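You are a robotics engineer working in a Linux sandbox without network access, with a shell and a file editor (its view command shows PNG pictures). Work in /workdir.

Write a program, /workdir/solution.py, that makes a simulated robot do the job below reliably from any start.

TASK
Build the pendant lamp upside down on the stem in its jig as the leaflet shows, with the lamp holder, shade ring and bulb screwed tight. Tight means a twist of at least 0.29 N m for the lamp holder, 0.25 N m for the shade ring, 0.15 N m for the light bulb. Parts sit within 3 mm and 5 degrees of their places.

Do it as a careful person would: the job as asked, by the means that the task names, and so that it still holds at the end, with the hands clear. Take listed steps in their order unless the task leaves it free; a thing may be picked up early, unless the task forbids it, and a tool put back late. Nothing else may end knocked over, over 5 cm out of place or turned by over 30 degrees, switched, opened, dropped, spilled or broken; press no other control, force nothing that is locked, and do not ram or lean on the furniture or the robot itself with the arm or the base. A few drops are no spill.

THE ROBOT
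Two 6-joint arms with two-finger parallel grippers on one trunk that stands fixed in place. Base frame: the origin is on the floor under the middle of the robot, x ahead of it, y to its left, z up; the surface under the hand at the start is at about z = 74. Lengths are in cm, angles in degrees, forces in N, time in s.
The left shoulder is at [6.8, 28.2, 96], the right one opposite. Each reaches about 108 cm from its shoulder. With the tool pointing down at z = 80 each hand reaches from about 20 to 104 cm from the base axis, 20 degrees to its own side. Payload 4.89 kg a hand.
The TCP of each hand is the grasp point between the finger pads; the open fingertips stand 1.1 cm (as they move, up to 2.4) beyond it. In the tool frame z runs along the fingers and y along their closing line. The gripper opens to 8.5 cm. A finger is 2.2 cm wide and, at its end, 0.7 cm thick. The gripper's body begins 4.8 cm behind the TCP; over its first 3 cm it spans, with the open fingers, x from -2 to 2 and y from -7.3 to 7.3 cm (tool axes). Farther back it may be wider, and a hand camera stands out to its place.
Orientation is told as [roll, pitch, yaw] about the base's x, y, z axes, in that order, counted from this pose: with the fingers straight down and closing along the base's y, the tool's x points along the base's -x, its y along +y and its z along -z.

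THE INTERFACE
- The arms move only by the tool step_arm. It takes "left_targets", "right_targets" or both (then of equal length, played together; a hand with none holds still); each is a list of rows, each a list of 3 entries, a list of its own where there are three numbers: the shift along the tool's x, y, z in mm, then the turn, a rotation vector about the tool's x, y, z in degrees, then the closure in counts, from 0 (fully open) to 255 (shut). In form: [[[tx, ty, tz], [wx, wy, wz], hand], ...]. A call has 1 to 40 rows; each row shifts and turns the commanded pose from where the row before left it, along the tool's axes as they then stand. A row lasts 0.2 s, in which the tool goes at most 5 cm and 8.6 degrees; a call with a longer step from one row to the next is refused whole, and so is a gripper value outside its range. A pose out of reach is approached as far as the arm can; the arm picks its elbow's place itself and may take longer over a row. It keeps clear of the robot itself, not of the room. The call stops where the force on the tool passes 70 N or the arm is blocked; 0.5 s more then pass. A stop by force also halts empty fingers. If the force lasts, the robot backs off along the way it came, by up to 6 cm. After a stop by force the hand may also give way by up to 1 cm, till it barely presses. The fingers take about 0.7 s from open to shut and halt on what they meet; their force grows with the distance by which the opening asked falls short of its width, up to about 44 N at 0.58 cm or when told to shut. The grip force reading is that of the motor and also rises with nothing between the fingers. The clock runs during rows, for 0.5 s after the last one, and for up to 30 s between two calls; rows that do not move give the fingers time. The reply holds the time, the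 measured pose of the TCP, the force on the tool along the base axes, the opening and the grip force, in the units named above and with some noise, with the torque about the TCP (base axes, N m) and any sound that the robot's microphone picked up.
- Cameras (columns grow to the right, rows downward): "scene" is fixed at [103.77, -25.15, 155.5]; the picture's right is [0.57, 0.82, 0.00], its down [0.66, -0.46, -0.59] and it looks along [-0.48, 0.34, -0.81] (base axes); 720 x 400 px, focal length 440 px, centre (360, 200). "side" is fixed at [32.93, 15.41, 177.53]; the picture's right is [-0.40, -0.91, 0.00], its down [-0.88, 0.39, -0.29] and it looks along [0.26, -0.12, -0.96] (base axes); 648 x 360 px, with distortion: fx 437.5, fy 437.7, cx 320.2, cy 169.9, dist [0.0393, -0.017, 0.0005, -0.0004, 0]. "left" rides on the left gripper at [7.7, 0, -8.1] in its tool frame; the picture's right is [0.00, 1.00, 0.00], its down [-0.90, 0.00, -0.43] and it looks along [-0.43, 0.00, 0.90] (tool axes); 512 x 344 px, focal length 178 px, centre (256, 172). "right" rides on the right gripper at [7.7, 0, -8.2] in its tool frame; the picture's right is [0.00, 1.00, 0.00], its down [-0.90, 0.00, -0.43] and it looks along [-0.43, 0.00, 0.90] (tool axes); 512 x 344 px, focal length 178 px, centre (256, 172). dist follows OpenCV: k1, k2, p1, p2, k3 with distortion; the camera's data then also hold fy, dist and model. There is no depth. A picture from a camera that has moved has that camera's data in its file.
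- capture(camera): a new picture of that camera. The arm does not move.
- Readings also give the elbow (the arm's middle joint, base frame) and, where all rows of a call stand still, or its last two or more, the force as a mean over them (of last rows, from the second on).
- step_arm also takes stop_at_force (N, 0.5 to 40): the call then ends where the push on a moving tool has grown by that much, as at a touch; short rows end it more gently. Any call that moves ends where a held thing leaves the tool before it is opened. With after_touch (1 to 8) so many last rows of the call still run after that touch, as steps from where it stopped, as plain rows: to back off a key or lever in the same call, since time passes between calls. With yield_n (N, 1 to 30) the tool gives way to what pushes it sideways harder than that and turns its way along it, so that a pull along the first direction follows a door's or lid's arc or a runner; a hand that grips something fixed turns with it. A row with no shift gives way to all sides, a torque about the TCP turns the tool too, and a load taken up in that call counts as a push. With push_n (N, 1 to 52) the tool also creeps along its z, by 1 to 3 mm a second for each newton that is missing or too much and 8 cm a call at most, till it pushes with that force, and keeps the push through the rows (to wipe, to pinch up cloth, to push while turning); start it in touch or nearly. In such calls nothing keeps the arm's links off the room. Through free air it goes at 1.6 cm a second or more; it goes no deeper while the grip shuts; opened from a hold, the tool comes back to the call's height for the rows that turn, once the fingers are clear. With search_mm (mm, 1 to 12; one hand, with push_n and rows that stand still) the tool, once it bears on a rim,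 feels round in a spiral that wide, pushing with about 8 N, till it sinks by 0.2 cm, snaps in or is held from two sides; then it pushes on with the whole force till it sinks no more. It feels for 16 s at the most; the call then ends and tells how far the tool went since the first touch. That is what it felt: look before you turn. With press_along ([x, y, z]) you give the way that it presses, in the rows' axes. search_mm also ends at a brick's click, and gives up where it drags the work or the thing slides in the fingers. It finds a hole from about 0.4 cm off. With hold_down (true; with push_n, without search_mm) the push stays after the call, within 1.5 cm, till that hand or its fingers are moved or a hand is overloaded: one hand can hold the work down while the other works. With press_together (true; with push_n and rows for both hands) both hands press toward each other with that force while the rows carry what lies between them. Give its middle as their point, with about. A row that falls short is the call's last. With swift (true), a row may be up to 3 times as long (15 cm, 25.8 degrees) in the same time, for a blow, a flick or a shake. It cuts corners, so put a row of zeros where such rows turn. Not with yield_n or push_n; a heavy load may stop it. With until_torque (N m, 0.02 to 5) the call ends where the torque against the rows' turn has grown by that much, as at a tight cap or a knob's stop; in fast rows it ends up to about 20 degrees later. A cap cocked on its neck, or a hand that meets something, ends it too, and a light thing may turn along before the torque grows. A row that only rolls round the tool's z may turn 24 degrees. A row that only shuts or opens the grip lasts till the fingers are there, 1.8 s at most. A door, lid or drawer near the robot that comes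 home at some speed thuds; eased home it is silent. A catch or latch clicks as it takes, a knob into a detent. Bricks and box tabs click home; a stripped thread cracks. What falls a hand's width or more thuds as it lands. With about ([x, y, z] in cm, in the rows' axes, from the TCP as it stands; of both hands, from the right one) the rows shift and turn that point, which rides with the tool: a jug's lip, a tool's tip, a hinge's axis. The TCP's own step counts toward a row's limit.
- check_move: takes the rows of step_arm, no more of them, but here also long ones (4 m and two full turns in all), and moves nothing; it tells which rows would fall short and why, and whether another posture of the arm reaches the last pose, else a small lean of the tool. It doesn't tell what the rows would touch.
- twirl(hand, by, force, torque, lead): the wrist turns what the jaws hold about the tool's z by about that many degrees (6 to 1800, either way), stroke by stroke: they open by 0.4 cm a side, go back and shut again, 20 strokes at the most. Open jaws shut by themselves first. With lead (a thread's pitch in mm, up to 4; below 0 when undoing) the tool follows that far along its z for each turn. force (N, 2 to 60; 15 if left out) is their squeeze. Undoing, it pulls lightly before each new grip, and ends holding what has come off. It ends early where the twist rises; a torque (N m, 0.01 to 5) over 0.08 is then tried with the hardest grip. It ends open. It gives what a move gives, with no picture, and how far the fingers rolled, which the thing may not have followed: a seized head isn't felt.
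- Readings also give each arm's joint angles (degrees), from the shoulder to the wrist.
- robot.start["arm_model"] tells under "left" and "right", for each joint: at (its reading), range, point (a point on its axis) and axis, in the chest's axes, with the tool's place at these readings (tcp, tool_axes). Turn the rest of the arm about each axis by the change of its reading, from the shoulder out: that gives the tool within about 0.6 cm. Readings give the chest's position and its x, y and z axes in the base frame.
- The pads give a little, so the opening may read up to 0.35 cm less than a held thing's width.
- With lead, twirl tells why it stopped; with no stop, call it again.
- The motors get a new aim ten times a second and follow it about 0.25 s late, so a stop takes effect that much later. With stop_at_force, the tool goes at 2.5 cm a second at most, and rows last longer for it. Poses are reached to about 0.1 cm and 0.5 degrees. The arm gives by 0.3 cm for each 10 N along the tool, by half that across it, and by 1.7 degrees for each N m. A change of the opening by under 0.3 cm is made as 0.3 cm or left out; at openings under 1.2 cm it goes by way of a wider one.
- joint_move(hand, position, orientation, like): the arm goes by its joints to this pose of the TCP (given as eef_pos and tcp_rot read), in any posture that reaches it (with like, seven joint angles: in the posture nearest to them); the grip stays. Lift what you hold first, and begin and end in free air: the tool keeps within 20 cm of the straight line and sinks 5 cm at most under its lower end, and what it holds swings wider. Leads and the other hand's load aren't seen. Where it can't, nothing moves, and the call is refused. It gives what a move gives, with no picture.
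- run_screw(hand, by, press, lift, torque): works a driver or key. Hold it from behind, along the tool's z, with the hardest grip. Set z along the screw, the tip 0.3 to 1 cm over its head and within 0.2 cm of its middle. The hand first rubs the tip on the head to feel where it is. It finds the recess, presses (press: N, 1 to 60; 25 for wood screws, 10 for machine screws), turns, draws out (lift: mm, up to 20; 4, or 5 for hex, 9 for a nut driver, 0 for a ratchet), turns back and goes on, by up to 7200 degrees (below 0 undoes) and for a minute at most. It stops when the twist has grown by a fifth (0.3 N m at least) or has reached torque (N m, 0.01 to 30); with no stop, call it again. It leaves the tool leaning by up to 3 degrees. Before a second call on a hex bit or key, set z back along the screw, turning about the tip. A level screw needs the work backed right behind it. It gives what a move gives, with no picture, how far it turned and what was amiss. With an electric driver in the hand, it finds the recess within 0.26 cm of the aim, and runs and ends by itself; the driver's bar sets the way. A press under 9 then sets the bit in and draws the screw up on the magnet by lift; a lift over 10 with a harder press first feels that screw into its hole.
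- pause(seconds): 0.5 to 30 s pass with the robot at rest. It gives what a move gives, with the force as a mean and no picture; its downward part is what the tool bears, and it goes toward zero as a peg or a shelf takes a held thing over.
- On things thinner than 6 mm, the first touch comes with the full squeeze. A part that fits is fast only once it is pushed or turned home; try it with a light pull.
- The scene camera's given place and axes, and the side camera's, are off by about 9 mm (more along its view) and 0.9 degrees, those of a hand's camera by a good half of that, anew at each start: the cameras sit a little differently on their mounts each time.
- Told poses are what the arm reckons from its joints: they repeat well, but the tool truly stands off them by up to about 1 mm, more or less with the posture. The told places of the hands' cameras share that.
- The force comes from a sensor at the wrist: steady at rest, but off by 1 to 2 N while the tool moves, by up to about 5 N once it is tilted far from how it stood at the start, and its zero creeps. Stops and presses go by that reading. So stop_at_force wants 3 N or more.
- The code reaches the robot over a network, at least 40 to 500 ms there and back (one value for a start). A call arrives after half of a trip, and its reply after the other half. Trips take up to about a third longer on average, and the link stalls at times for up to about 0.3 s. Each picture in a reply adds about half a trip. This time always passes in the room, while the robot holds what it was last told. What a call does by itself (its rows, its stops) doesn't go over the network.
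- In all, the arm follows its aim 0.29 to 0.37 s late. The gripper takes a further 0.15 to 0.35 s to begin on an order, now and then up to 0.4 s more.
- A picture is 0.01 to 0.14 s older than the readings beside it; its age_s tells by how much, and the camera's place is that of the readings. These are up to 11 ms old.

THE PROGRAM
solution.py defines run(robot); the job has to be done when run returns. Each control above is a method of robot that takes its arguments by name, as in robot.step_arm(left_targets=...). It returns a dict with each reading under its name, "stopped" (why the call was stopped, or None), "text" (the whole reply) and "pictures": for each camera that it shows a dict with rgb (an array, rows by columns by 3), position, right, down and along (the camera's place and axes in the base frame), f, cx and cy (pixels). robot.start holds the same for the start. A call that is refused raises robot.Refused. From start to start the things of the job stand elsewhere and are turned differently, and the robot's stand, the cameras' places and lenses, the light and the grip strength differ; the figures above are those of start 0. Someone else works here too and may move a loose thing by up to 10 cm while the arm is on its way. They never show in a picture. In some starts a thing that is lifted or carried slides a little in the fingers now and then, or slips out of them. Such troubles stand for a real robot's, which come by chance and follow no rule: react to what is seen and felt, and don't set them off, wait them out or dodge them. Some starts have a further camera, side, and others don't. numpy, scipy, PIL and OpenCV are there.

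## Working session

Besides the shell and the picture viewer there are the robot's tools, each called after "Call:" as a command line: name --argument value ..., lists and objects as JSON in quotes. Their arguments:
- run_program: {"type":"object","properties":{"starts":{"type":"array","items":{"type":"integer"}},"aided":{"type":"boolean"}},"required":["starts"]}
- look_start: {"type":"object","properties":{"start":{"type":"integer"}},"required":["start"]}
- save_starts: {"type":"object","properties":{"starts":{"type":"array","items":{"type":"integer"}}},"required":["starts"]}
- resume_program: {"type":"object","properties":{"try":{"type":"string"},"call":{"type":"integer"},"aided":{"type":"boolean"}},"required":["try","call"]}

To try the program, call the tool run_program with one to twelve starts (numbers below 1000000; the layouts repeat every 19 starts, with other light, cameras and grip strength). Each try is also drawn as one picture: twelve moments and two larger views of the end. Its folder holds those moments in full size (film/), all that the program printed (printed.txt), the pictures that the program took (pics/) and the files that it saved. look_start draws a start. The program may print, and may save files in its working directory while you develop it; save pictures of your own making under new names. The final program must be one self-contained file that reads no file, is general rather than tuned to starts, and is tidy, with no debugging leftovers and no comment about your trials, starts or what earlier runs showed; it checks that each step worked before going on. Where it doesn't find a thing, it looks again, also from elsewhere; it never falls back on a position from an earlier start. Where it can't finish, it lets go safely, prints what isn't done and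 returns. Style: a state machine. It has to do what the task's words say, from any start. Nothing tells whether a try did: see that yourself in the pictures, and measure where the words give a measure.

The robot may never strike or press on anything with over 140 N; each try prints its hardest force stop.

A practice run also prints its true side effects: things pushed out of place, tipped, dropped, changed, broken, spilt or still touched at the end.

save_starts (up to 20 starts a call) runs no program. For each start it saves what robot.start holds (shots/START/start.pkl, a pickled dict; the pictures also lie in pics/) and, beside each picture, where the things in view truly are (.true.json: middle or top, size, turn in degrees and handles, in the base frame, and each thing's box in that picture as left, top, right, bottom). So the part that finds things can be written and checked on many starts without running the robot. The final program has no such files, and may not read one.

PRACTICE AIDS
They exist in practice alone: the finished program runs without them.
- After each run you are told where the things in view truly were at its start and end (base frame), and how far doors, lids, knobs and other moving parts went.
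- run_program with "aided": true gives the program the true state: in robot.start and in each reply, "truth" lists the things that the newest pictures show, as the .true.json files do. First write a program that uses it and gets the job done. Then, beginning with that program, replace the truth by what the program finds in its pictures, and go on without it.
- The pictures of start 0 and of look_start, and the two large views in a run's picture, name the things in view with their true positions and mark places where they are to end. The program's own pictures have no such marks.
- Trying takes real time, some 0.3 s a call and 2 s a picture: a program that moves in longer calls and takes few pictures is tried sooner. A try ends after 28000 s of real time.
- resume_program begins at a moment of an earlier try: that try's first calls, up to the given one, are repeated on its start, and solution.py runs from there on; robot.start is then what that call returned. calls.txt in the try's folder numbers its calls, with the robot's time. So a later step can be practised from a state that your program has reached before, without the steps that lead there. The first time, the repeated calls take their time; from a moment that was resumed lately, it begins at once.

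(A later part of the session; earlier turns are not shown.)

```bash
cd /workdir && cat src/c_vision.py
```

```text
# -------------------------------------------------------------------- vision

MOUNT = Pose((7.66, 0, -8.1), Rotation.from_euler('zyx', [90, -25.5, 0], degrees=True).as_matrix())
WORK_AREA = ((38, 86), (-60, 60))
TILE, CELL = 6.0, 0.7
FAIR_MATCH, GOOD_MATCH = 0.36, 0.42

# How far a body may lie off a guess along x, y and z, and how far turned about them.
LOOSE = (1, 1, 1, 20, 20, 20)
FREE = (0.5, 0.5, 0.5, 8, 8, 8)
NEARLY_FLAT = (0.5, 0.5, 0.15, 5, 5, 8)
FLAT = (0.5, 0.5, 0.02, 0.1, 0.1, 8)
TIGHT = (0.1, 0.1, 0.1, 1, 1, 1)
# The same for a held body, in the tool's axes.
BY_THE_SIDES = (0.3, 0.03, 0.3, 0.5, 5, 0.5)
BY_A_WALL = (0.3, 0.2, 0.3, 3, 5, 3)
BY_A_BALL = (0.3, 0.03, 0.3, 5, 5, 5)
UNTURNED = (0.3, 0.03, 0.3, 0.1, 0.1, 0.1)
STILL = np.zeros((1, 3))


def ramp(value, zero, one):
    return np.clip((value - zero) / (one - zero), 0, 1)


def sample(image, uv):
    if not uv.size:
        return np.zeros(uv.shape[:2] + image.shape[2:])
    return cv2.remap(image, uv.astype(np.float32), None, cv2.INTER_LINEAR, borderMode=cv2.BORDER_REPLICATE)


class View:
    """A picture of a hand's camera, with the pose of the tool that carried it."""

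    def __init__(self, picture, hand):
        self.hand, self.gap, self.f = hand, hand.gap, picture['f']
        self.centre = np.array([picture['cx'], picture['cy']]) - 0.5
        axes = Rotation.from_matrix(np.column_stack([picture[k] for k in ('right', 'down', 'along')])).as_matrix()
        self.tool = Pose(hand.measured.p, axes @ MOUNT.R.T)
        self.fingers = Body(gripper(round(hand.gap, 1)), self.tool)
        self.rgb = picture['rgb'].astype(np.float32)
        self.size = np.array(self.rgb.shape[1::-1])
        self.like, self.slopes = self.colours(), self.gradients()

    @property
    def camera(self):
        return self.tool @ self.hand.mount

    def pixels(self, points, camera=None):
        q = (camera or self.camera).local(points)
        return q[..., :2] / np.maximum(q[..., 2:], 0.1) * self.f + self.centre

    def shows(self, points):
        uv = self.pixels(points)
        return ((uv > 4) & (uv < self.size - 5)).all(-1)

    def rays(self, uv):
        return unit(np.c_[(uv - self.centre) / self.f, np.ones(len(uv))] @ self.camera.R.T)

    def on_plane(self, uv, z):
        rays, eye = self.rays(uv), self.camera.p
        return eye + rays * ((z - eye[2]) / np.minimum(rays[:, 2:], -0.05))

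    def trace(self, uv, bodies, colour):
        """How far off the nearest of the bodies is at each pixel (0 on the hand), and whether it has this colour."""
        eye, rays = self.camera.p, self.rays(uv)
        depths = np.array([np.where(self.fingers.hit(eye, rays) < np.inf, 0, np.inf)]
                          + [body.hit(eye, rays) for body in bodies])
        return depths.min(0), np.array([False] + [body.shape.colour == colour for body in bodies])[depths.argmin(0)]

    def gradients(self):
        """The edge near each pixel: the cosine and sine of twice its angle, times its strength (0 to 1)."""
        log = np.log(cv2.GaussianBlur(self.rgb, (0, 0), 0.7) + 40)
        du, dv = (cv2.Sobel(log, cv2.CV_32F, *order) / 8 for order in ((1, 0), (0, 1)))
        edge = cv2.GaussianBlur(np.dstack([(du * du - dv * dv).sum(2), (2 * du * dv).sum(2)]), (0, 0), 0.7)
        return edge / (norm(edge)[..., None] + 0.03 ** 2)

    def colours(self):
        """For each material, how much each pixel looks like it (0 to 1), judged against the table."""
        log = np.log(cv2.GaussianBlur(self.rgb, (0, 0), 0.6) + 6)
        tone = np.dstack([log[..., 1], log[..., 0] - log[..., 1], log[..., 1] - log[..., 2]])
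        uv = grid(np.arange(0, self.size[0], 4), np.arange(0, self.size[1] * 3 // 5, 4))
        spots = self.on_plane(uv, 74)
        some = tone[uv[:, 1], uv[:, 0]][(spots[:, 0] > 41) & (spots[:, 0] < 85) & (abs(spots[:, 1]) < 55)]
        some = some[some[:, 0] > np.median(some[:, 0]) - 0.1]
        votes = (abs(some[::20, None, 1:] - some[:, 1:]).max(2) < 0.03)
        table = np.median(some[votes[votes.sum(1).argmax()]], 0)
        tone -= table
        bare = ((abs(tone[..., 1:]).max(2) < 0.05) & (tone[..., 0] > -0.4)).astype(np.float32)
        small = cv2.resize(np.dstack([tone * bare[..., None], bare]), None, fx=0.125, fy=0.125, interpolation=cv2.INTER_AREA)
        small = cv2.GaussianBlur(small, (0, 0), 2.5)
        tone -= cv2.resize(small[..., :3] / (small[..., 3:] + 0.01), tuple(self.size))
        light, red, yellow = np.moveaxis(tone, 2, 0)
        return {'wood': ramp(red + yellow, 0.08, 0.22) * ramp(red, 0.4, 0.3),
                'brass': ramp(yellow - 1.5 * red, 0.03, 0.15) * ramp(yellow, 0.06, 0.18) * ramp(red, -0.06, 0),
                'red': ramp(red, 0.2, 0.45),
                'green': ramp(red, -0.03, -0.15) * ramp(light, -1.6, -1.1),
                'black': ramp(light, -0.3, -1.1) * ramp(yellow, 0.16, 0.06) * ramp(abs(red), 0.25, 0.13),
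                'white': ramp(red + yellow - 0.35 * ramp(light, 0, 1), -0.03, -0.1) * ramp(red, -0.16, -0.1) * ramp(light, -1.3, -0.8),
                'table': ramp(abs(red) + abs(yellow), 0.1, 0.05) * ramp(light, -0.6, -0.3)}


@dataclass
class Outline:
    """The edges of a body that a view shows; rim marks those that border on the background."""
    points: np.ndarray
    uv: np.ndarray
    normals: np.ndarray
    rim: np.ndarray


def outline(view, body, others):
    eye = view.camera.p
    spacing = max(0.2, 3 * norm(body.middle - eye) / view.f, body.shape.reach / 20)
    points, tangents = map(np.concatenate, zip(*(s.edges(body.pose.local(eye), spacing) for s in body.shape.solids)))
    uv = view.pixels(body.pose(points))
    normals = unit(view.pixels(body.pose(points + 0.01 * tangents)) - uv)[:, ::-1] * [1, -1]
    away = norm(body.pose(points) - eye)
    shown = view.shows(body.pose(points)) & (body.hit(eye, view.rays(uv)) > away - 0.1)
    points, uv, normals, away = points[shown], uv[shown], normals[shown], away[shown]
    ahead, behind = (np.isfinite(body.hit(eye, view.rays(uv + s * normals))) for s in (0.7, -0.7))
    normals[ahead] *= -1
    depth, alike = view.trace(np.r_[uv + 2.5 * normals, uv - 2.5 * normals], others, body.shape.colour)
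    free, rim = depth.reshape(2, -1).min(0) > away - 0.4, (ahead != behind) & ~alike.reshape(2, -1).any(0)
    return Outline(points[free], uv[free], normals[free], rim[free])


def find_edges(view, line, colour, reach):
    """Where the picture has an edge within reach (pixels) of each outline point, and how sure it is."""
    steps = np.arange(-reach - 2, reach + 2.01, 0.25)
    uv = line.uv[:, None] + steps[:, None] * line.normals[:, None]
    along = line.normals[:, None, ::-1] * [1, -1]
    rgb = sum(sample(view.rgb, uv + s * along) for s in (-1, 0, 1)) / 3
    like = sample(view.like[colour], uv)
    slope, steps = norm(rgb[:, 11:-5] - rgb[:, 5:-11]), steps[8:-8]
    rim, close = line.rim[:, None], reach < 4
    cue = np.maximum(rim * ramp(like[:, :-16] - like[:, 16:], 0.05, 0.6), close * np.where(rim, 0.4, 1))
    peak = (slope >= np.roll(slope, 1, 1)) & (slope > np.roll(slope, -1, 1))
    peak[:, [0, -1]] = False
    worth = peak * cue * np.sqrt(slope) * np.exp(-(steps / reach) ** 2)
    rows, best = np.arange(len(uv)), worth.argmax(1).clip(1, len(steps) - 2)
    a, b, c = (slope[rows, best + i] for i in (-1, 0, 1))
    offset = steps[best] + 0.125 * np.clip((a - c) / np.minimum(a - 2 * b + c, -1e-6), -2, 2)
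    return line.uv + offset[:, None] * line.normals, (peak * cue)[rows, best] * ramp(b, 6, 30)


def fit(views, shape, place, spread, others, reaches, adjust=lambda x: None):
    """The parameters x at which place(x) lays the shape's edges on those in the views.

    spread is how far each is expected to lie from zero; adjust(x) may move the cameras too.
    """
    spread = np.array(spread, float)
    x = np.zeros(len(spread))
    for reach in reaches:
        adjust(x)
        lines = [outline(view, Body(shape, place(x)), others) for view in views]
        found = [find_edges(view, line, shape.colour, reach) for view, line in zip(views, lines)]
        sure = np.concatenate([s for _, s in found])

        def misses(x):
            adjust(x)
            pose = place(x)
            return np.concatenate([((view.pixels(pose(line.points)) - uv) * line.normals).sum(1)
                                   for view, line, (uv, _) in zip(views, lines, found)])

        miss = misses(x)
        slopes = np.stack([(misses(x + step) - miss) / 1e-3 for step in np.eye(len(x)) * 1e-3], 1)
        step = np.zeros(len(x))
        for scale in (1, 0.5, 0.3, 0.25):
            weight = sure / (1 + ((miss + slopes @ step) / (scale * reach)) ** 2) / max(1, reach / 2) ** 2
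            step = -np.linalg.solve(slopes.T * weight @ slopes + np.diag(spread ** -2),
                                    slopes.T * weight @ miss + x / spread ** 2)
        x = x + step
    miss = misses(x)
    return x, float(np.mean(ramp(sure, 0.1, 0.5) * ramp(abs(miss), 1.2, 0.6))) if len(miss) else 0.0


def contrast(views, body, others, shifts=STILL):
    """How well the body's rim, moved by each of the shifts, parts its colour from the background."""
    total, count = np.zeros(len(shifts)), 0
    for view in views:
        line = outline(view, body, others)
        uv = view.pixels(body.pose(line.points[line.rim]) + shifts[:, None])
        step = line.normals[line.rim] * max(1.3, 0.22 * view.f / norm(body.middle - view.camera.p))
        like = view.like[body.shape.colour]
        total += (sample(like, uv - step) - sample(like, uv + step)).sum(1)
        count += line.rim.sum()
    return total / (count + 8)


def evidence(views, body, others, shifts=STILL):
    """How much of the views' edges, of whatever colour, the body explains when moved by each of the shifts."""
    total = np.zeros(len(shifts))
    for view in views:
        line = outline(view, body, others)
        u, v = line.normals.T
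        edges = sample(view.slopes, view.pixels(body.pose(line.points) + shifts[:, None]))
        total += edges[..., 0] @ (u * u - v * v) + edges[..., 1] @ (2 * u * v) - 0.3 * len(u)
    return total


def best(bodies, count=None):
    return sorted(bodies, key=lambda body: -body.match)[:count]


def plainest(views, bodies, others):
    return max(bodies, key=lambda body: evidence(views, body, others)[0], default=None)


def best_shift(views, body, others, shifts, measure=contrast):
    worth = measure(views, body, others, shifts)
    return Body(body.shape, body.pose.shifted(shifts[worth.argmax()]), worth.max())


def settle(views, body, others, spread=FREE, axes=np.eye(3), about=None, reaches=(4, 3, 2, 1.5, 1.5)):
    """The body where the views show it, starting from a place that is about right.

    spread tells how far it may lie off that place along the axes, and how far turned about them.
    """
    def place(x):
        return body.pose.turned(turn(axes @ x[3:]), body.middle if about is None else about).shifted(axes @ x[:3])

    x, match = fit(views, body.shape, place, spread, others, reaches)
    found = Body(body.shape, place(x))
    found.match = math.sqrt(match * max(0, contrast(views, found, others)[0]))
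    return found


def rested(views, body, others, table):
    """The body's place made surer, if it lies as it would on the bare table."""
    rest = min(RESTS[body.shape], key=lambda tilt: abs(tilt - body.tilt))
    gap = body.skin[:, 2].min() - table
    if abs(body.tilt - rest) < 10 and gap < 0.4:
        R = turn(unit(np.cross(Z, body.pose.axis)) * (rest - body.tilt)) @ body.pose.R
        flat = settle(views, lay(body.shape, R, np.r_[body.middle[:2], table]), others, FLAT)
        if flat.match > body.match - 0.12:
            return flat
    return Body(body.shape, body.pose.shifted(max(0, -gap) * Z), body.match)


def borne_out(views, body, others):
    """Whether the views show the body where it is thought to be. In a shadow the bulb has edges but no colour."""
    found = settle(views, body, others, TIGHT)
    seen = found.match > FAIR_MATCH or body.shape is BULB and evidence(views, found, others)[0] > 0
    return seen and norm(found.middle - body.middle) < 0.4


def in_fingers(view, held, others):
    """Where the view shows a held body, which may have slid or turned between the pads."""
    axes, pads = view.tool.R, view.tool(Z * (fingertip(view.gap) - 0.8))
    across = np.arange(-0.9, 0.91, 0.15)
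    shifts, sideways = grid(across, [0], across) @ axes.T, np.cross(axes[:, 1], held.pose.axis)
    turns = [turn(a * axes[:, 1] + b * sideways) for a in (0, -6, 6, -12, 12, -20, 20)
             for b in ((0, -6, 6) if held.shape is BULB else (0,))]
    spread = {SHADE: BY_A_WALL, BULB: BY_A_BALL}.get(held.shape, BY_THE_SIDES)
    if held.shape is BULB and held.end_on(view.camera.p):
        turns, spread = turns[:1], UNTURNED
    guesses = [best_shift([view], Body(held.shape, held.pose.turned(R, pads)), others, shifts, evidence) for R in turns]
    fits = [settle([view], guess, others, spread, axes, pads, (3, 2, 1.5, 1.5)) for guess in [held, *best(guesses, 4)]]

    def worth(body):
        slide = math.hypot(norm(body.pose(held.pose.local(pads)) - pads) / 0.5, angle(body.pose.axis, held.pose.axis) / 10)
        return max(0, evidence([view], body, others)[0]) * (1.05 if body is held else 1 - 0.07 * slide)

    return max([held, *fits], key=worth)


def coloured_tiles(views, shape, table):
    """The middles of those tiles of the table round which the views show the shape's colour."""
    spots = grid(*(np.arange(low + TILE / 2, high, TILE) for low, high in WORK_AREA), [table])
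    half = TILE / 2 + 0.7 * shape.reach
    patches = spots[:, None] + grid(*[np.arange(-half, half, 0.3)] * 2, [shape.height / 3])
    areas = [(sample(view.like[shape.colour], view.pixels(patches)) * view.shows(patches)).sum(1) * 0.3 ** 2
             for view in views]
    return spots[np.max(areas, 0) > 0.35 * shape.reach ** 2]


def find_on_table(views, shape, attitudes, others, table, heights=(0,), spread=FREE):
    """The shape where it best fits the views, lying in one of the attitudes; None if it fits nowhere."""
    across = np.arange(-TILE / 2, TILE / 2 + 0.01, 0.3)
    shifts, guesses, tried = grid(across, across, heights), [], []
    for spot, R in itertools.product(coloured_tiles(views, shape, table), attitudes):
        guesses.append(best_shift(views, lay(shape, R, spot), others, shifts))
    for guess in best(guesses):
        if len(tried) == 4 or guess.match < 0.15:
            break
        twin = any(norm(guess.middle - b.middle) < 1.5 and angle(guess.pose.axis, b.pose.axis) < 50 for b in tried)
        if not twin and not any(guess.overlaps(other) for other in others):
            tried.append(settle(views, guess, others, spread))
    return next((body for body in best(tried) if body.match > FAIR_MATCH), None)


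def stray_colour(views, shape, others, table):
    """Places on or over the table where the views agree on the shape's colour and no known body accounts for it."""
    axes = [np.arange(low, high, CELL) for low, high in (*WORK_AREA, (table + 0.3, table + 16))]
    cells = grid(*axes)
    votes = np.zeros(len(cells))
    for view in views:
        pixels = grid(np.arange(view.size[1]), np.arange(view.size[0]))[:, ::-1]
        depth, alike = (a.reshape(view.size[::-1]) for a in view.trace(pixels, others, shape.colour))
        depth[cv2.dilate((alike | (depth == 0)).astype(np.uint8), np.ones((5, 5))) > 0] = 0
        u, v = view.pixels(cells).round().clip(0, view.size - 1).astype(int).T
        shown = view.shows(cells) & (norm(cells - view.camera.p) < depth[v, u])
        votes += shown * (cv2.GaussianBlur(view.like[shape.colour], (0, 0), 1)[v, u] - 0.5)
    votes = np.maximum(votes - 0.5, 0) ** 2
    mass = gaussian_filter(votes.reshape([len(a) for a in axes]), 0.5 * shape.reach / CELL, mode='constant').ravel()
    spots = []
    while len(spots) < 6 and mass.max() > 1e-3:
        away = norm(cells - cells[mass.argmax()])
        near = away < 1.3 * shape.reach + 0.5
        spots.append(np.average(cells[near], 0, votes[near] + 1e-6))
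        mass[away < 2 * shape.reach + 1] = 0
    return spots


def find_near(views, shape, spot, others, guesses=()):
    """The shape, turned in any way, about a spot that close views show; None if it is not there."""
    across = np.linspace(-1, 1, 13) * (1.2 + 0.45 * shape.reach)
    shifts = grid(across, across, across)
    turns = [turn(Z * bearing) @ turn(Y * tilt) for tilt in range(0, 91 if shape in REVERSIBLE else 181, 18)
             for bearing in np.linspace(0, 360, 1 + int(14 * math.sin(math.radians(tilt))), endpoint=False)]
    rough = [best_shift(views, Body(shape, Pose(spot - R @ shape.middle, R)), others, shifts) for R in turns]
    fits = [settle(views, best_shift(views, guess, others, shifts / 5), others, LOOSE, reaches=(6, 5, 4, 3, 2, 1.5, 1.5))
            for guess in best(rough, 10)]
    fits += [settle(views, guess, others) for guess in [*guesses, *(body.flipped() for body in best(fits, 3))]]
    fits = [body for body in fits if body.match > GOOD_MATCH and not any(body.overlaps(other) for other in others)]
    return plainest(views, fits, others)
```

```bash
cd /workdir && cat src/d_hand.py src/e_plan.py
```

```text
# --------------------------------------------------------------------- hands

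DOWN = np.diag([-1.0, 1.0, -1.0])
WIDE = 8.5
MAX_YAW = 120
PLAYS = (2.2, 1.3, 0.8)  # by how much the fingers may open wider than a part, the roomiest first
HOUSING = 6 * np.unique(unit(Box(*[(-2.4, 2.4)] * 3).skin(0.8)), axis=0)  # of a joint of the wrist


class Trouble(Exception):
    """A step did not go as it should."""


def attitude(yaw, lean=(0, 0, 0)):
    """The tool pointing down, turned about the vertical by yaw and then leant over."""
    return turn(lean) @ turn(Z * yaw) @ DOWN


def looking_at(spot, yaw, pitch, away):
    """The pose of the tool from which its camera sees a spot in the middle of the picture."""
    R = attitude(yaw, turn(Z * yaw) @ Y * pitch)
    return Pose(spot - R @ MOUNT(away * Z), R)


def yaw_of(pose):
    flat = swing(pose.axis, -Z) @ pose.R @ DOWN
    return math.degrees(math.atan2(flat[1, 0], flat[0, 0]))


def between(a, b, pace, spin=8.0):
    """Even steps from a to b that never take the wrist past the ends of its roll."""
    start, end = (np.r_[pose.p, yaw_of(pose), turn_vector(swing(-Z, pose.axis))] for pose in (a, b))
    way = end - start
    count = math.ceil(max(norm(way[:3]) / pace, (abs(way[3]) + norm(way[4:])) / spin, 1))
    return [Pose(q[:3], attitude(q[3], q[4:])) for q in np.linspace(start, end, count + 1)[1:]]


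def through(poses, pace, spin=8.0):
    return [pose for a, b in itertools.pairwise(poses) for pose in between(a, b, pace, spin)]


class Hand:
    """An arm with its gripper and camera."""

    def __init__(self, robot, side):
        self.robot, self.side = robot, side
        self.sign = 1 if side == 'left' else -1
        self.mount = MOUNT  # the camera in the tool frame
        self.jig = None     # the jig's pose as this arm reckons it
        self.load = None    # a held body in the tool frame
        self.width = 0      # the opening at which it was taken
        self.lost = None    # where a load has slipped out
        self.read(robot.start)
        self.aim, self.opening = self.measured, self.gap

    def read(self, reply):
        rotation = Rotation.from_euler('xyz', reply[self.side + '_tcp_rot'], degrees=True)
        self.measured = Pose(reply[self.side + '_eef_pos'], rotation.as_matrix() @ DOWN)
        self.gap = reply[self.side + '_finger_gap']
        self.torque = reply[self.side + '_ft_torque'][2]

    @property
    def held(self):
        """The load in the base frame."""
        return Body(self.load.shape, self.measured @ self.load.pose)

    def hull(self, tool, gap):
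        """Points on the gripper and on the wrist, with the tool at this pose."""
        last = tool(-24.2 * Z)
        across = unit(np.cross(Z, last - (6.8, 28.2 * self.sign, 0)))
        middle = last + 10 * unit(np.cross(across, tool.axis))
        joints = np.array([last, (last + middle) / 2, *(middle + s * self.sign * across for s in (0, 6.3, 12.7))])
        return np.concatenate([tool(gripper(round(min(gap, WIDE), 1)).skin), *(joints[:, None] + HOUSING)])

    def rows(self, poses):
        closure = int(np.clip(round(255 * (1 - self.opening / WIDE)), 0, 255))
        steps = [a.inverse() @ b for a, b in itertools.pairwise([self.aim, *poses])]
        return {self.side + '_targets': [[(10 * step.p).round(4).tolist(), turn_vector(step.R).round(4).tolist(), closure]
                                         for step in steps]}

    def reaches(self, *poses):
        reply = self.robot.check_move(**self.rows(through([self.aim, *poses], 25, 60)))
        return 'fall short' not in reply['text']

    def play(self, poses, **options):
        """Runs through the poses, one a row; returns why it was stopped, or an empty text."""
        for first in range(0, len(poses), 40):
            part = poses[first:first + 40]
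            reply = self.robot.step_arm(**self.rows(part), **options)
            self.read(reply)
            stopped = reply['stopped'] or ''
            self.aim = self.measured if stopped or 'push_n' in options else part[-1]
            if self.load and ('left the tool' in stopped or self.gap < max(self.opening + 0.1, self.width - 0.5)):
                name, self.lost, self.load = self.load.shape.name, self.held.middle, None
                raise Trouble(f'the {name} has slipped out of the fingers')
            if stopped:
                return stopped
        return ''

    def press(self, poses, force, **options):
        """Runs through the poses while pushing straight down."""
        return self.play(poses, push_n=force, press_along=(-self.aim.R[2]).tolist(), **options)

    def go(self, *poses, pace=4.0, within=0.17):
        """Moves through free air and makes up for what the arm ends off the last pose."""
        goal = poses[-1]
        for _ in range(3):
            stopped = self.play(through([self.aim, *poses], pace) + [goal])
            if stopped:
                raise Trouble(f'the {self.side} hand was {stopped}')
            if self.measured.near(goal, within, 0.9):
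                return
            self.aim, poses = self.measured, [goal]
        if not self.measured.near(goal, 0.5, 4):
            raise Trouble(f'the {self.side} hand does not get where it should')

    def feel(self, goal, force, pace):
        """Moves toward the goal; True if it touches something on the way."""
        stopped = self.play(between(self.aim, goal, pace), stop_at_force=force)
        if stopped and 'as much as was asked' not in stopped:
            raise Trouble(f'the {self.side} hand was {stopped}')
        return bool(stopped)

    def grip(self, opening):
        self.opening = min(opening, WIDE)
        self.play([self.aim])

    def take(self, tool, hold):
        """Shuts the fingers, gently on the bulb, for a hold that was planned with the tool at this pose."""
        shape, opening = hold.load.shape, self.opening
        self.grip(hold.width - 0.45 if shape is BULB else 0)
        if not -0.33 < self.gap - hold.width < 0.3 or self.gap < self.opening + 0.15:
            self.grip(opening)
            raise Trouble(f'the fingers did not close on the {shape.name}')
        miss = self.measured.inverse() @ tool
        self.load, self.width = Body(shape, Pose(miss.p * (1, 0, 1), miss.R) @ hold.load.pose), self.gap

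    def release(self):
        """Opens the fingers a little; returns what they held."""
        body, self.load = self.held, None
        self.grip(self.gap + PLAYS[1])
        self.aim = self.measured
        return body

    def look(self):
        return View(self.robot.capture(camera=self.side)['pictures'][self.side], self)


def calibrate_camera(hand, views, jig):
    """Sets how the camera sits on the hand from views all round the jig; returns the pose of the jig."""
    def adjust(x):
        hand.mount = MOUNT @ Pose(x[4:7], turn(x[7:]))

    def place(x):
        return Pose(jig.pose.p + x[:3], turn(Z * x[3]) @ jig.pose.R)

    x, match = fit(views, JIG, place, (2, 2, 1, 5, 0.7, 0.7, 0.7, 1, 1, 1), [], (18, 12, 8, 5, 3, 2, 1.5, 1.5), adjust)
    if match < 0.6:
        hand.mount = MOUNT
        raise Trouble(f'the {hand.side} camera does not make out the jig')
    return place(x)


# ------------------------------------------------------------------ planning

MAX_LEAN = 62
STANDOFF = 9.0  # from where the hand comes in along its axis, and how far it draws back


@dataclass
class Hold:
    """A way to hold a part; load is the part in the tool frame."""
    load: Body
    width: float
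    cost: float


@dataclass
class Grasp:
    tool: Pose
    hold: Hold
    opening: float
    cost: float


def slant(load):
    """How far the tool has to lean for its load to stand upright."""
    return angle(load.pose.axis, -Z)


def poise(load, tilt):
    """The attitude of the tool that gives its load this tilt with the least lean; None if even that is too much."""
    if abs(slant(load) - tilt) > MAX_LEAN:
        return None
    axis, tilt = load.pose.axis, math.radians(tilt)
    return DOWN @ swing(math.cos(tilt) * axis + math.sin(tilt) * unit(axis[2] * axis - Z), -Z)


def ground_clearance(load, width, R):
    """How far the hand, in this attitude, stays above the lowest point of its load."""
    return (gripper(round(width, 1)).skin @ R[2]).min() - (load.skin @ R[2]).min()


@lru_cache(maxsize=None)
def holds(shape, tilt=None):
    """The holds from which a part can be put down at this tilt or, with none, built in; the best first."""
    grips, found = GRIPS[shape], []
    for grip, side, pitch in itertools.product(grips, (1, -1), range(-170, 181, 10)):
        pads = Pose((0, side * grip.radius, grip.height), turn(-X * side * grip.lean) @ turn(Y * pitch) @ DOWN)
        for aside, depth in itertools.product((0, 0.6, -0.6, 0.95, -0.95), {grip.depth, max(0.15, grip.depth / 2)}):
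            load = Body(shape, (pads @ Pose((aside, 0, depth - fingertip(grip.width)))).inverse())
            R = poise(load, tilt or 0)
            if R is None or side < 0 and not grip.radius or tilt is None and (grip != grips[0] or aside or abs(pitch) > 10):
                continue
            wider = [load.pose(other.height * Z) for other in grips if other.width > grip.width and not grip.radius]
            if any(abs(x) < 1.3 and z < fingertip(grip.width) + 0.1 for x, _, z in wider):
                continue
            floor = STAND.height - BULB_IN_STAND + 0.3 if shape is BULB and not tilt else -0.15
            inside = -load.distance(gripper(round(grip.width, 1)).skin).min()
            ledge = -load.distance(gripper(round(grip.width + 0.4, 1)).skin + 0.25 * Z).min()
            if ground_clearance(load, grip.width, R) > floor and inside < 0.2 and (ledge < 0 or grip.radius):
                awkward = (angle(R[:, 2], -Z) / (10 if tilt is None else 50)) ** 2 + 2 * (grip != grips[0])
                awkward += shape is BULB and load.end_on(MOUNT.p)
                found.append(Hold(load, grip.width, awkward + 2 * abs(aside) + 2 * (1 - depth / grip.depth)))
    return sorted(found, key=lambda hold: hold.cost)


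class Bench:
    """What is known of the table and of what stands on it."""

    def __init__(self):
        self.table = 74.0
        self.back = 77.0  # the leaflet, which leans away, stands behind this x
        self.jig = self.stand = self.rails = None
        self.loose, self.built = [], []

    def others(self, *skipped):
        bodies = [self.jig, self.stand, self.rails, *self.loose, *self.built]
        return [body for body in bodies if body and body not in skipped]

    def add(self, part):
        self.loose.append(part)
        self.back = max(self.back, part.skin[:, 0].max() + 1)

    def leaflet(self, x):
        """The height under which the leaflet may be met at this x."""
        return self.table + (x - self.back) * 4 / 3

    def room(self, points, bodies):
        """How near the points come to the bodies or to the leaflet; negative if they are in these or in the table."""
        if points[:, 2].min() < self.table - 0.1:
            return -1.0
        leaflet = 0.6 * (points[:, 2] - self.leaflet(points[:, 0])).min()
        return min([leaflet] + [body.distance(points, 2.0).min() for body in bodies])

    def working_room(self, hand, tool, opening, bodies):
        """The least room round the open hand on its way from above to the standoff and from there in to a pose."""
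        room = math.inf
        for back, up, gap in ((0, 0, opening), (1.5, 0, opening), (4, 0, opening), (6.5, 0, opening),
                              (STANDOFF, 0, WIDE), (STANDOFF, 3, WIDE), (STANDOFF, 7, WIDE)):
            room = min(room, self.room(hand.hull(tool.backed(back).shifted(up * Z), gap), bodies))
            if room < -0.05:
                break
        return room

    def fitted(self, hand, part, hold, tool, bodies, slack=0):
        """The grasp with the opening that suits it best; None if there is no room for it."""
        lean = angle(tool.axis, -Z)
        yaw = abs(yaw_of(tool)) if lean < MAX_LEAN + slack else math.inf
        if yaw > MAX_YAW + 1 + slack or self.room(hand.hull(tool, hold.width), bodies) < -0.1:
            return None
        options, far_side = [], -hand.sign * (tool.p - part.middle)[1]
        for play in PLAYS:
            opening = hold.width + play
            if part.distance(tool(gripper(round(opening, 1)).skin)).min() > 0.2:
                room = self.working_room(hand, tool, opening, bodies)
                cost = hold.cost + yaw / 100 + (lean / 50) ** 2 + max(0, far_side) / 40
                cost += 4 * max(0, 1 - room) + 1.5 * (PLAYS[0] - play)
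                options += [Grasp(tool, hold, opening, cost)] if room > 0 else []
                if room > 1:
                    break
        return min(options, key=lambda grasp: grasp.cost, default=None)

    def grasps(self, hand, part, choice, spins=range(0, 360, 10), more=()):
        """The grasps of the part in the chosen holds that leave the hand room, the best first."""
        frames, bodies, queue = [], self.others(part) + list(more), []
        for body in (part, part.flipped()) if part.shape in REVERSIBLE else (part,):
            axis = body.pose.axis
            level = unit(np.cross(Z, axis) if abs(axis[2]) < 0.9999 else np.cross(axis, X))
            R = np.column_stack([np.cross(level, axis), level, axis])
            frames += [Pose(body.pose.p, R @ turn(Z * spin)) for spin in spins]
        for hold in choice:
            while queue and queue[0].cost <= hold.cost:
                yield queue.pop(0)
            tools = (frame @ hold.load.pose.inverse() for frame in frames)
            queue += filter(None, (self.fitted(hand, part, hold, tool, bodies) for tool in tools))
            queue.sort(key=lambda grasp: grasp.cost)
        yield from queue

    def placements(self, hand, tilt, spot, prefer):
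        """The poses of the tool that set its load on a spot at this tilt and leave the hand room, the best first."""
        load, bodies, opening, options = hand.load, self.others(), hand.gap + PLAYS[1], []
        R = poise(load, tilt)
        for spin in () if R is None else range(-MAX_YAW, MAX_YAW + 1, 10):
            tool = lay(load.shape, turn(Z * spin) @ R @ load.pose.R, spot).pose @ load.pose.inverse()
            tool = tool.shifted(np.clip(self.table - hand.hull(tool, opening)[:, 2].min(), 0, 0.7) * Z)
            room = min(self.working_room(hand, tool, opening, bodies),
                       *(self.room(hand.hull(tool.shifted(up * Z), hand.gap), bodies) for up in (2, 5, 9)))
            options += [(prefer(tool) + 4 * max(0, 1 - room), tool)] if room > -0.05 else []
        return [tool for _, tool in sorted(options, key=lambda option: option[0])]

    def route(self, hand, goal, pace):
        """Waypoints to the goal. An empty hand keeps over the lamp's top; a load goes as low as is clear."""
        def cells(points):
            return tuple(np.clip(2 * (points[:, :2] + (0, 100)), 0, (259, 399)).astype(int).T)

        relief = np.full((260, 400), self.table + (0 if hand.load else 21))
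        for body in self.others():
            np.maximum.at(relief, cells(body.skin), body.skin[:, 2])
        relief = cv2.dilate(relief, cv2.getStructuringElement(cv2.MORPH_ELLIPSE, (7, 7)))
        relief = np.maximum(relief, self.leaflet(np.arange(260)[:, None] / 2))
        way, heights = [hand.aim, *between(hand.aim, goal.at_height(hand.aim.p[2]), pace)], []
        for pose in way:
            points = np.r_[hand.hull(pose, hand.gap), pose(hand.load.skin if hand.load else np.empty((0, 3)))]
            heights.append(pose.p[2] + 1.5 + (relief[cells(points)] - points[:, 2]).max())
        heights = maximum_filter1d(heights, 3)
        rise = np.maximum.accumulate(np.maximum(heights, hand.aim.p[2]))
        fall = np.maximum.accumulate(np.maximum(heights, goal.p[2])[::-1])[::-1]
        return [pose.at_height(z) for pose, z in zip(way, np.minimum(rise, fall))] + [goal]

    def free_spots(self, body, views):
        """Bare places on the table for the body, away from the jig, the nearest first."""
        centre, radius = self.jig.pose.p, body.shape.reach + 2.5
        spots = grid(np.arange(-14, 11, 3.0), np.arange(-45, 46, 3.0), [0]) + centre
        disc = grid(*[np.linspace(-radius, radius, 15)] * 2, [0])
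        disc = disc[norm(disc) <= radius]
        for spot in sorted(spots, key=lambda spot: norm(spot - body.middle)):
            patch = spot + disc
            if norm(spot - centre) < 17 + radius / 2 or self.room(patch + 0.5 * Z, self.others(body)) < 0.5:
                continue
            bare = [sample(view.like['table'], view.pixels(patch[None]))[0] * view.shows(patch) for view in views]
            if np.max(bare, 0).mean() > 0.7:
                yield spot
```

```bash
cd /workdir && cat src/f_job.py
```

```text
# ------------------------------------------------------------- state machine

class State(Enum):
    CALIBRATE = auto()  # find the jig, and learn from it how the cameras sit on the hands
    SURVEY = auto()     # look over the whole table
    SEARCH = auto()     # look closely for the parts whose places are not known
    CHOOSE = auto()     # decide which part goes where next, and in which grasp
    PICK = auto()
    PUT_DOWN = auto()   # set the part on a bare spot of the table, to take it again in a better way
    STAND = auto()      # set the bulb upright in its stand
    MOUNT = auto()      # slip the part on to the lamp
    SCREW = auto()
    UNSCREW = auto()
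    INSPECT = auto()    # see that the part is where it was put
    RECOVER = auto()
    FINISH = auto()
    DONE = auto()


VANTAGES = ((62, 0), (55, -25), (62, 25))  # x and yaw of the hands for a look over the table
HOVER = 2.0
STROKES = 11    # of the wrist; more than any of the threads takes
PATIENCE = 10   # with troubles, and with picks, in one step of the leaflet


def put_down_tilts(shape):
    return sorted(RESTS[shape] + ON_EDGE.get(shape, ()))


class Job:
    def __init__(self, robot):
        self.robot, self.bench = robot, Bench()
        self.hands = [Hand(robot, 'left'), Hand(robot, 'right')]
        self.hand = self.hands[0]
        self.vantages = itertools.cycle(VANTAGES)
        self.views = []         # the latest views of the whole table
        self.done = 0           # steps of the leaflet
        self.troubles = self.picks = 0
        self.shunned = []       # poses of the tool from which a pick has failed
        self.unsure = False     # whether what is known of the held part is in doubt
        self.last_seen = None   # the place of the part that was last handled
        self.part = self.grasp = self.destination = None

    def run(self):
        state = State.CALIBRATE
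        while state is not State.DONE:
            try:
                state = getattr(self, state.name.lower())()
            except (Trouble, self.robot.Refused) as trouble:
                print(f'{state.name}: {trouble}')
                self.troubles += 1
                if state is State.FINISH:
                    break
                state = State.RECOVER if self.troubles < PATIENCE + 3 else State.FINISH
        missing = [step.shape.name for step in STEPS[self.done:]]
        print('Not built in: ' + ', '.join(missing) if missing else 'The lamp is built.')

    @property
    def step(self):
        return STEPS[self.done]

    def on_stem(self, height):
        """The present step's part on the lamp, with its foot at this height."""
        return Body(self.step.shape, Pose(self.hand.jig.p + height * Z))

    def height(self):
        """That of the held part's foot over the table."""
        return self.hand.held.pose.p[2] - self.hand.jig.p[2]

    def is_threaded_on(self, body):
        """Whether the body sits on the lamp as the present step's part does once it has been slipped on."""
        foot = body.middle - body.shape.middle - self.bench.jig.pose.p
        upright = body.tilt < 8 or body.shape in REVERSIBLE and body.tilt > 172
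        return (body.shape is self.step.shape and upright and norm(foot[:2]) < 0.45
                and self.step.seat - 0.5 < foot[2] < self.step.lands + 0.3)

    def nearest_hands(self, point):
        return sorted(self.hands, key=lambda hand: -hand.sign * point[1])

    # ---- moving

    def travel(self, hand, goal):
        self.make_way(hand)
        pace = 1.5 if hand.load else 4
        hand.go(*self.bench.route(hand, goal, 0.95 * pace), pace=pace)

    def make_way(self, hand):
        for other in self.hands:
            if other is not hand:
                self.park(other)

    def park(self, hand):
        home = Pose((52, 46 * hand.sign, self.bench.table + 34), attitude(0))
        if not hand.aim.near(home, 1, 10):
            hand.go(*self.bench.route(hand, home, 3.8))

    def bring(self, tilt, spot, hover, prefer, useful=lambda body: True):
        """Brings the load over a spot and lines it up by sight; returns the pose of the tool that sets it down."""
        hand, chosen = self.hand, None
        for _ in range(4):
            if chosen is None:
                tools = (tool for tool in self.bench.placements(hand, tilt, spot, prefer)
                         if useful(Body(hand.load.shape, tool @ hand.load.pose)))
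            else:
                tools = self.bench.placements(hand, tilt, spot, lambda tool: abs(yaw_of(tool) - yaw_of(chosen)) / 20)
            tool = next((tool for tool in itertools.islice(tools, 8)
                         if hand.reaches(tool.shifted(hover * Z), tool, tool.backed(STANDOFF))), None)
            if tool is None:
                return None
            if chosen is None:
                self.travel(hand, tool.shifted(hover * Z))
            else:
                hand.go(tool.shifted(hover * Z), pace=1)
                if tool.near(chosen, 0.25, 3):
                    break
            chosen = tool
            self.weigh_up_load()
        return tool

    def insert(self, foot, depth, yaw):
        """Lets the upright load down to the foot, on to a stem or into a hole that begins at this depth over it."""
        hand, name = self.hand, self.hand.load.shape.name
        for attempt in range(3):
            hover = depth + HOVER + attempt
            tool = self.bring(0, foot, hover, lambda tool: abs(yaw_of(tool) - yaw) / 100)
            if tool is None:
                raise Trouble(f'there is no room to put the {name} in its place')
            hand.go(tool.shifted((depth + 0.5) * Z), pace=0.8, within=0.04)
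            touched = hand.feel(tool.shifted(-0.7 * Z), 4, 0.15)
            if hand.held.pose.p[2] > foot[2] + 0.15:
                hand.press([hand.aim] * 3, 5, search_mm=3 + attempt)
            if touched and hand.held.pose.p[2] < foot[2] + 0.24:
                return
            if hand.feel(hand.aim.at_height(tool.p[2] + hover), 15, 0.4):
                hand.release()
                break
        raise Trouble(f'the {name} does not go into its place')

    def regrip(self, yaw):
        """Lets go of the part on its thread and takes it again, square to the stem and with the wrist at this yaw."""
        hand, hold = self.hand, holds(self.step.shape)[0]
        tool = Pose(self.on_stem(self.height()).pose.p, attitude(yaw)).backed(hold.load.pose.p[2])
        hand.release()
        hand.go(Pose(tool.p, attitude(yaw_of(hand.aim))), pace=1)
        hand.play(between(hand.aim, tool, 1, 20))
        hand.take(tool, hold)

    def let_go(self, placed):
        """Leaves the load, which should now be as placed tells."""
        self.hand.release()
        self.hand.go(self.hand.aim.backed(STANDOFF), pace=1.5)
        self.part, self.last_seen = placed, placed.middle
        if self.unsure:
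            return State.SURVEY
        self.bench.add(placed)
        return State.INSPECT

    # ---- looking

    def overview(self):
        (x, yaw), self.views = next(self.vantages), []
        for hand in sorted(self.hands, key=lambda hand: hand is not self.hand):
            for y in (36, 12) if hand.aim.p[1] * hand.sign > 24 else (12, 36):
                self.travel(hand, Pose((x, y * hand.sign, self.bench.table + 34), attitude(yaw * hand.sign)))
                hand.grip(WIDE)
                self.views.append(hand.look())

    def walk_round(self, spot, *skipped):
        """Close views of a spot from up to three sides; the skipped bodies may hide it."""
        hand, bench, views = self.nearest_hands(spot)[0], self.bench, []
        self.make_way(hand)
        for yaws in ((-90, -120, -55), (0, -30, 30), (90, 120, 55)):
            for away, pitch, yaw in itertools.product((19, 23, 28), (-12, 8, -32), yaws):
                goal = looking_at(spot, yaw, pitch, away)
                eye = goal(MOUNT.p)
                hidden = any(b.hit(eye, unit(spot - eye)[None])[0] < away - 2.5 for b in bench.others(*skipped))
                if not hidden and bench.room(hand.hull(goal, WIDE), bench.others()) > 1.5 and hand.reaches(goal):
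                    self.travel(hand, goal)
                    hand.grip(WIDE)
                    views.append(hand.look())
                    break
        return views

    def track_down(self, shape):
        """A part of this shape, wherever and however it lies."""
        bench, views, visited = self.bench, list(self.views), []
        lamp = self.on_stem(self.step.seat).middle
        hint = lamp if self.last_seen is None else self.last_seen
        guesses = [self.on_stem(self.step.lands), self.on_stem(self.step.seat)] if shape is self.step.shape else []
        guesses += [Body(BULB, bench.stand.pose.shifted(BULB_IN_STAND * Z))] if shape is BULB and bench.stand else []
        for _ in range(6):
            spots = sorted(stray_colour(views, shape, bench.others(), bench.table), key=lambda s: norm((s - hint)[:2]))
            spots = spots[:2] + [lamp, np.r_[hint[:2], bench.table + 2]] + spots[2:]
            spot = next((spot for spot in spots if all(norm(spot - old) > 2 for old in visited)), None)
            if spot is None:
                break
            close = self.walk_round(spot)
            body = find_near(close, shape, spot, bench.others(), guesses) if len(close) > 1 else None
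            if body:
                return rested(close, body, bench.others(), bench.table)
            views, visited = views + close, visited + [spot]
        return None

    def realign(self, views):
        """Moves the grasp with the part, as close views show it."""
        bench, part, others = self.bench, self.part, self.bench.others(self.part)
        across = np.arange(-1.2, 1.21, 0.15)
        guesses = (best_shift(views, part, others, grid(across, across, [0]), cue) for cue in (contrast, evidence))
        found = plainest(views, [settle(views, guess, others, NEARLY_FLAT) for guess in guesses], others)
        if not borne_out(views[-1:], found, others):
            raise Trouble(f'the {part.shape.name} is no longer where it was')
        found = rested(views, found, others, bench.table)
        tool = self.grasp.tool.turned(swing(part.pose.axis, found.pose.axis), part.middle)
        tool, part.pose = tool.shifted(found.middle - part.middle), found.pose
        self.grasp = bench.fitted(self.hand, part, self.grasp.hold, tool, others, 5)
        return self.grasp

    def weigh_up_load(self):
        hand = self.hand
        view = hand.look()
        hand.load = Body(hand.load.shape, view.tool.inverse() @ in_fingers(view, hand.held, self.bench.built).pose)

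    # ---- deciding

    def missing(self):
        shapes = [step.shape for step in STEPS[self.done:]]
        for body in self.bench.loose:
            shapes.remove(body.shape)
        return shapes

    def errands(self):
        """The parts to take next, each with whether it is to be built in."""
        bench, centre = self.bench, self.bench.jig.pose.p
        loose = sorted(bench.loose, key=lambda body: norm((body.middle - centre)[:2]))
        if self.step.shape is SHADE and self.picks < PATIENCE - 4:
            # The shade will overhang the table, so what is hard to take beside it is seen to first.
            for body in loose:
                if body.shape is BULB and body.tilt > 35:
                    yield body, False
                elif body.shape in (WASHER, RING) and norm(body.middle - centre) < 20:
                    grasps = bench.grasps(self.hand, body, holds(body.shape)[:1], more=[self.on_stem(self.step.seat)])
                    if not any(grasp.cost < 3 for grasp in grasps):
                        yield body, False
        yield from ((body, True) for body in loose if body.shape is self.step.shape)

    def purposes(self, part, building):
        """Where the part may go, the most useful first: the state that takes it there, the holds and the hands."""
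        hands = self.nearest_hands(part.middle)
        if building:
            yield State.SCREW if self.is_threaded_on(part) else State.MOUNT, holds(part.shape), hands
        if part.shape is BULB and self.bench.stand:
            yield State.STAND, holds(BULB, 0), self.nearest_hands(self.bench.stand.middle)[:1]
        for tilt in put_down_tilts(part.shape):
            yield State.PUT_DOWN, holds(part.shape, tilt), hands

    def plan_grasp(self, hand, part, choice):
        """The best grasp that the hand reaches."""
        refused = []
        for grasp in self.bench.grasps(hand, part, choice):
            if not any(grasp.tool.near(tool, 1.5, 25) for tool in self.shunned + refused):
                self.make_way(hand)
                if hand.reaches(grasp.tool.backed(STANDOFF), grasp.tool):
                    return grasp
                refused.append(grasp.tool)
                if len(refused) == 8:
                    break
        return None

    def leads_on(self, body):
        """Whether a part that is put down like this can then be taken so as to come nearer to upright."""
        hand = self.nearest_hands(self.bench.stand.middle)[0] if body.shape is BULB and self.bench.stand else self.hand
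        better = [tilt for tilt in {0, *put_down_tilts(body.shape)} if tilt < body.tilt - 10]
        if not better or round(body.tilt) in ON_EDGE.get(body.shape, ()):
            return True
        choices = ([hold for hold in holds(body.shape, tilt) if hold.cost < 3] for tilt in better)
        return hand.sign * body.middle[1] > -8 and any(
            grasp.cost < 3.5 for choice in choices for grasp in self.bench.grasps(hand, body, choice, (0, 180)))

    def complete(self):
        print(f'The {self.step.shape.name} is in its place.')
        self.bench.loose.remove(self.part)
        self.bench.built.append(self.on_stem(self.step.seat))
        self.done, self.troubles, self.picks, self.shunned = self.done + 1, 0, 0, []
        return State.CHOOSE

    # ---- the states

    def calibrate(self):
        bench = self.bench
        self.overview()
        turns = [turn(Z * a) for a in (0, -12, 12)]
        pairs = (self.views[:2], self.views[2:])
        jigs = (find_on_table(pair, JIG, turns, [], bench.table, spread=(1, 1, 1, 0.1, 0.1, 5)) for pair in pairs)
        jig = next(filter(None, jigs), None)
        if jig is None:
            raise Trouble('the jig is not to be seen')
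        for hand in self.hands[::-1]:
            goals = [looking_at(jig.pose(2.5 * Z), *way) for way in
                     ((0, 0, 21), (-75, -22, 23), (-75, 12, 20), (0, 15, 21), (75, 12, 20), (75, -22, 23))]
            self.travel(hand, goals[0])
            views = []
            for goal in goals:
                hand.go(goal)
                views.append(hand.look())
            hand.jig = calibrate_camera(hand, views, jig)
        bench.jig = Body(JIG, Pose(np.mean([hand.jig.p for hand in self.hands], 0), self.hand.jig.R))
        bench.table = bench.jig.pose.p[2]
        for shape in sorted(self.missing(), key=lambda shape: (shape is BULB, -shape.reach)):
            turns = [turn(Z * a) @ turn(Y * RESTS[shape][0]) for a in (range(0, 360, 24) if shape is BULB else [0])]
            body = find_on_table(self.views, shape, turns, bench.others(), bench.table, (0, 0.7) if shape is WASHER else (0,))
            if body:
                bench.add(rested(self.views, body, bench.others(), bench.table))
        self.find_fixtures()
        return State.SEARCH if bench.stand and bench.rails else State.SURVEY

    def find_fixtures(self):
        bench, turns = self.bench, [self.bench.jig.pose.R]
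        bench.stand = bench.stand or find_on_table(self.views, STAND, turns, bench.others(), bench.table, spread=FLAT)
        bench.rails = bench.rails or find_on_table(self.views, RAILS, turns, bench.others(), bench.table, spread=FLAT)

    def survey(self):
        bench, self.unsure = self.bench, False
        self.overview()
        bench.loose = [body for body in bench.loose if borne_out(self.views, body, bench.others(body))]
        if bench.stand and not borne_out(self.views, bench.stand, bench.others(bench.stand)):
            bench.stand = None
        self.find_fixtures()
        return State.SEARCH

    def search(self):
        for shape in self.missing():
            body = self.track_down(shape)
            if body:
                self.bench.add(body)
            elif self.troubles < 3:
                raise Trouble(f'the {shape.name} is not to be found')
        return State.CHOOSE

    def choose(self):
        if self.done == len(STEPS) or max(self.troubles, self.picks) >= PATIENCE:
            return State.FINISH
        for self.part, building in self.errands():
            if building and not self.step.pitch and self.is_threaded_on(self.part):
                return self.complete()
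            for self.destination, choice, hands in self.purposes(self.part, building):
                for hand in hands:
                    self.grasp = self.plan_grasp(hand, self.part, choice)
                    if self.grasp:
                        self.hand, self.picks = hand, self.picks + 1
                        return State.PICK
        self.bench.loose, self.shunned = [b for b in self.bench.loose if b.shape is not self.step.shape], []
        raise Trouble(f'no way is seen to take the {self.step.shape.name}')

    def pick(self):
        hand, bench, part = self.hand, self.bench, self.part
        self.last_seen, views = part.middle, []
        self.travel(hand, self.grasp.tool.backed(STANDOFF))
        hand.grip(WIDE)
        try:
            for distance in (3.0, 2.0):
                views.append(hand.look())
                standoff = self.grasp.tool.backed(STANDOFF)
                if not self.realign(views):
                    hand.go(standoff, pace=2)
                    return State.CHOOSE
                hand.grip(self.grasp.opening)
                hand.go(self.grasp.tool.backed(distance), pace=distance - 1)
            tool = self.grasp.tool
            self.shunned.append(tool)
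            if hand.feel(tool, 6, 0.3) and norm(hand.measured.p - tool.p) > 0.3:
                raise Trouble(f'the fingers met something on the way to the {part.shape.name}')
            hand.take(tool, self.grasp.hold)
            self.shunned.pop()
        finally:
            if self.grasp:
                bench.loose.remove(part)
        if self.destination is State.SCREW:
            self.grasp = None
            return State.SCREW
        points = np.r_[hand.hull(tool, hand.gap), hand.held.skin]
        covered = any(bench.room(points + up * Z, bench.others()) < -0.3 for up in (3, 5, 7, 9, 11))
        if hand.feel(tool.backed(STANDOFF) if covered else tool.shifted(2.5 * Z), 12, 0.5):
            hand.go(tool, pace=0.5)
            hand.release()
            self.shunned.append(tool)
            raise Trouble(f'the {part.shape.name} is caught on something')
        self.grasp = None
        self.weigh_up_load()
        return self.destination

    def put_down(self):
        hand, shape = self.hand, self.hand.load.shape
        for tilt in put_down_tilts(shape):
            R = poise(hand.load, tilt)
            if R is None or ground_clearance(hand.load, hand.gap, R) < -0.7:
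                continue
            for spot in self.bench.free_spots(hand.held, self.views):
                tool = self.bring(tilt, spot, HOVER, lambda t: abs(yaw_of(t) - yaw_of(hand.aim)) / 100, self.leads_on)
                if tool:
                    hand.feel(tool.shifted(-0.7 * Z), 3, 0.15)
                    self.unsure |= tilt not in RESTS[shape]
                    return self.let_go(lay(shape, hand.held.pose.R, np.r_[hand.held.middle[:2], self.bench.table]))
        raise Trouble(f'there is no place to put the {shape.name} down')

    def stand(self):
        foot = self.bench.stand.pose(BULB_IN_STAND * Z)
        self.insert(foot, STAND.height - BULB_IN_STAND, 0)
        return self.let_go(Body(BULB, Pose(foot)))

    def mount(self):
        step = self.step
        yaw = MAX_YAW if step.pitch else yaw_of(self.hand.aim)
        self.insert(self.on_stem(step.lands).pose.p, step.entry - step.lands, yaw)
        return State.SCREW if step.pitch else self.let_go(self.on_stem(step.seat))

    def screw(self):
        """Turns in long strokes until the thread resists, then in small steps, reading the torque after each."""
        hand, step, stem = self.hand, self.step, self.hand.jig.p
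        turned, torques = 0, []
        for _ in range(STROKES):
            while (yaw := yaw_of(hand.aim)) > 8 - MAX_YAW:
                if torques:
                    hand.play([hand.aim.turned(turn(-Z * 2), stem)] * 2)
                    torques = (torques + [hand.torque / step.torque])[-10:]
                    if max(torques[-6:]) < 0.5 and len(torques) > 6:
                        torques = []
                elif hand.press([hand.aim.turned(turn(-Z * a), stem) for a in np.arange(8, yaw + MAX_YAW + 1, 8)],
                                4, until_torque=0.1):
                    torques = [0]
                turned += yaw - yaw_of(hand.aim)
                if torques and (torques[-1] > 2.3 or torques[-1] > 1.55 and torques[-2] > 1.1 or min(torques) > 1.15):
                    if self.height() > step.seat + 0.3 and turned / 360 * step.pitch < 0.7 * (step.lands - step.seat):
                        raise Trouble(f'the {step.shape.name} jams before it is down')
                    return self.let_go(self.on_stem(step.seat))
            self.regrip(MAX_YAW)
        raise Trouble(f'the {step.shape.name} does not get tight')

    def unscrew(self):
        """Turns the part back until it comes off under a light pull."""
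        hand, step, stem = self.hand, self.step, self.hand.jig.p
        for _ in range(STROKES):
            start = hand.aim
            if not hand.feel(start.shifted((step.entry + HOVER - self.height()) * Z), 6, 0.3):
                return State.RECOVER
            hand.go(hand.aim.shifted(-0.2 * Z), pace=0.3)
            self.regrip(-MAX_YAW)
            hand.play([hand.aim.turned(turn(Z * a), stem).shifted(step.pitch * a / 360 * Z) for a in range(8, 241, 8)])
        raise Trouble(f'the {step.shape.name} does not come off')

    def inspect(self):
        part, others = self.part, self.bench.others(self.part)
        self.hand.grip(WIDE)
        if not (borne_out([self.hand.look()], part, others) or borne_out(self.walk_round(part.middle, part), part, others)):
            self.bench.loose.remove(part)
            raise Trouble(f'the {part.shape.name} is not where it was put')
        return self.complete() if self.is_threaded_on(part) else State.CHOOSE

    def recover(self):
        """Gets the hand free, with what it holds put down, and has the table looked over again."""
        hand = self.hand
        if hand.load:
            if self.step.pitch and self.is_threaded_on(hand.held):
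                return State.UNSCREW
            self.unsure = True
            only_upright = hand.load.shape is BULB and poise(hand.load, RESTS[BULB][0]) is None
            return State.STAND if only_upright and self.bench.stand else State.PUT_DOWN
        if hand.gap > hand.opening + 0.1:
            hand.grip(hand.gap + PLAYS[1])
        if self.grasp and hand.aim.near(self.grasp.tool, STANDOFF - 1, 20):
            hand.go(self.grasp.tool.backed(STANDOFF), pace=1.5)
        self.last_seen = hand.lost if hand.lost is not None else self.last_seen
        hand.lost = None
        if self.troubles >= PATIENCE:
            return State.FINISH
        return State.SURVEY if self.bench.jig else State.CALIBRATE

    def finish(self):
        for hand in self.hands:
            if hand.load:
                hand.feel(hand.aim.shifted((self.bench.table - hand.held.skin[:, 2].min() - 1) * Z), 4, 0.3)
                hand.release()
                hand.go(hand.aim.backed(STANDOFF), pace=1.5)
        for hand in self.hands:
            self.park(hand)
        return State.DONE


def run(robot):
    Job(robot).run()
```

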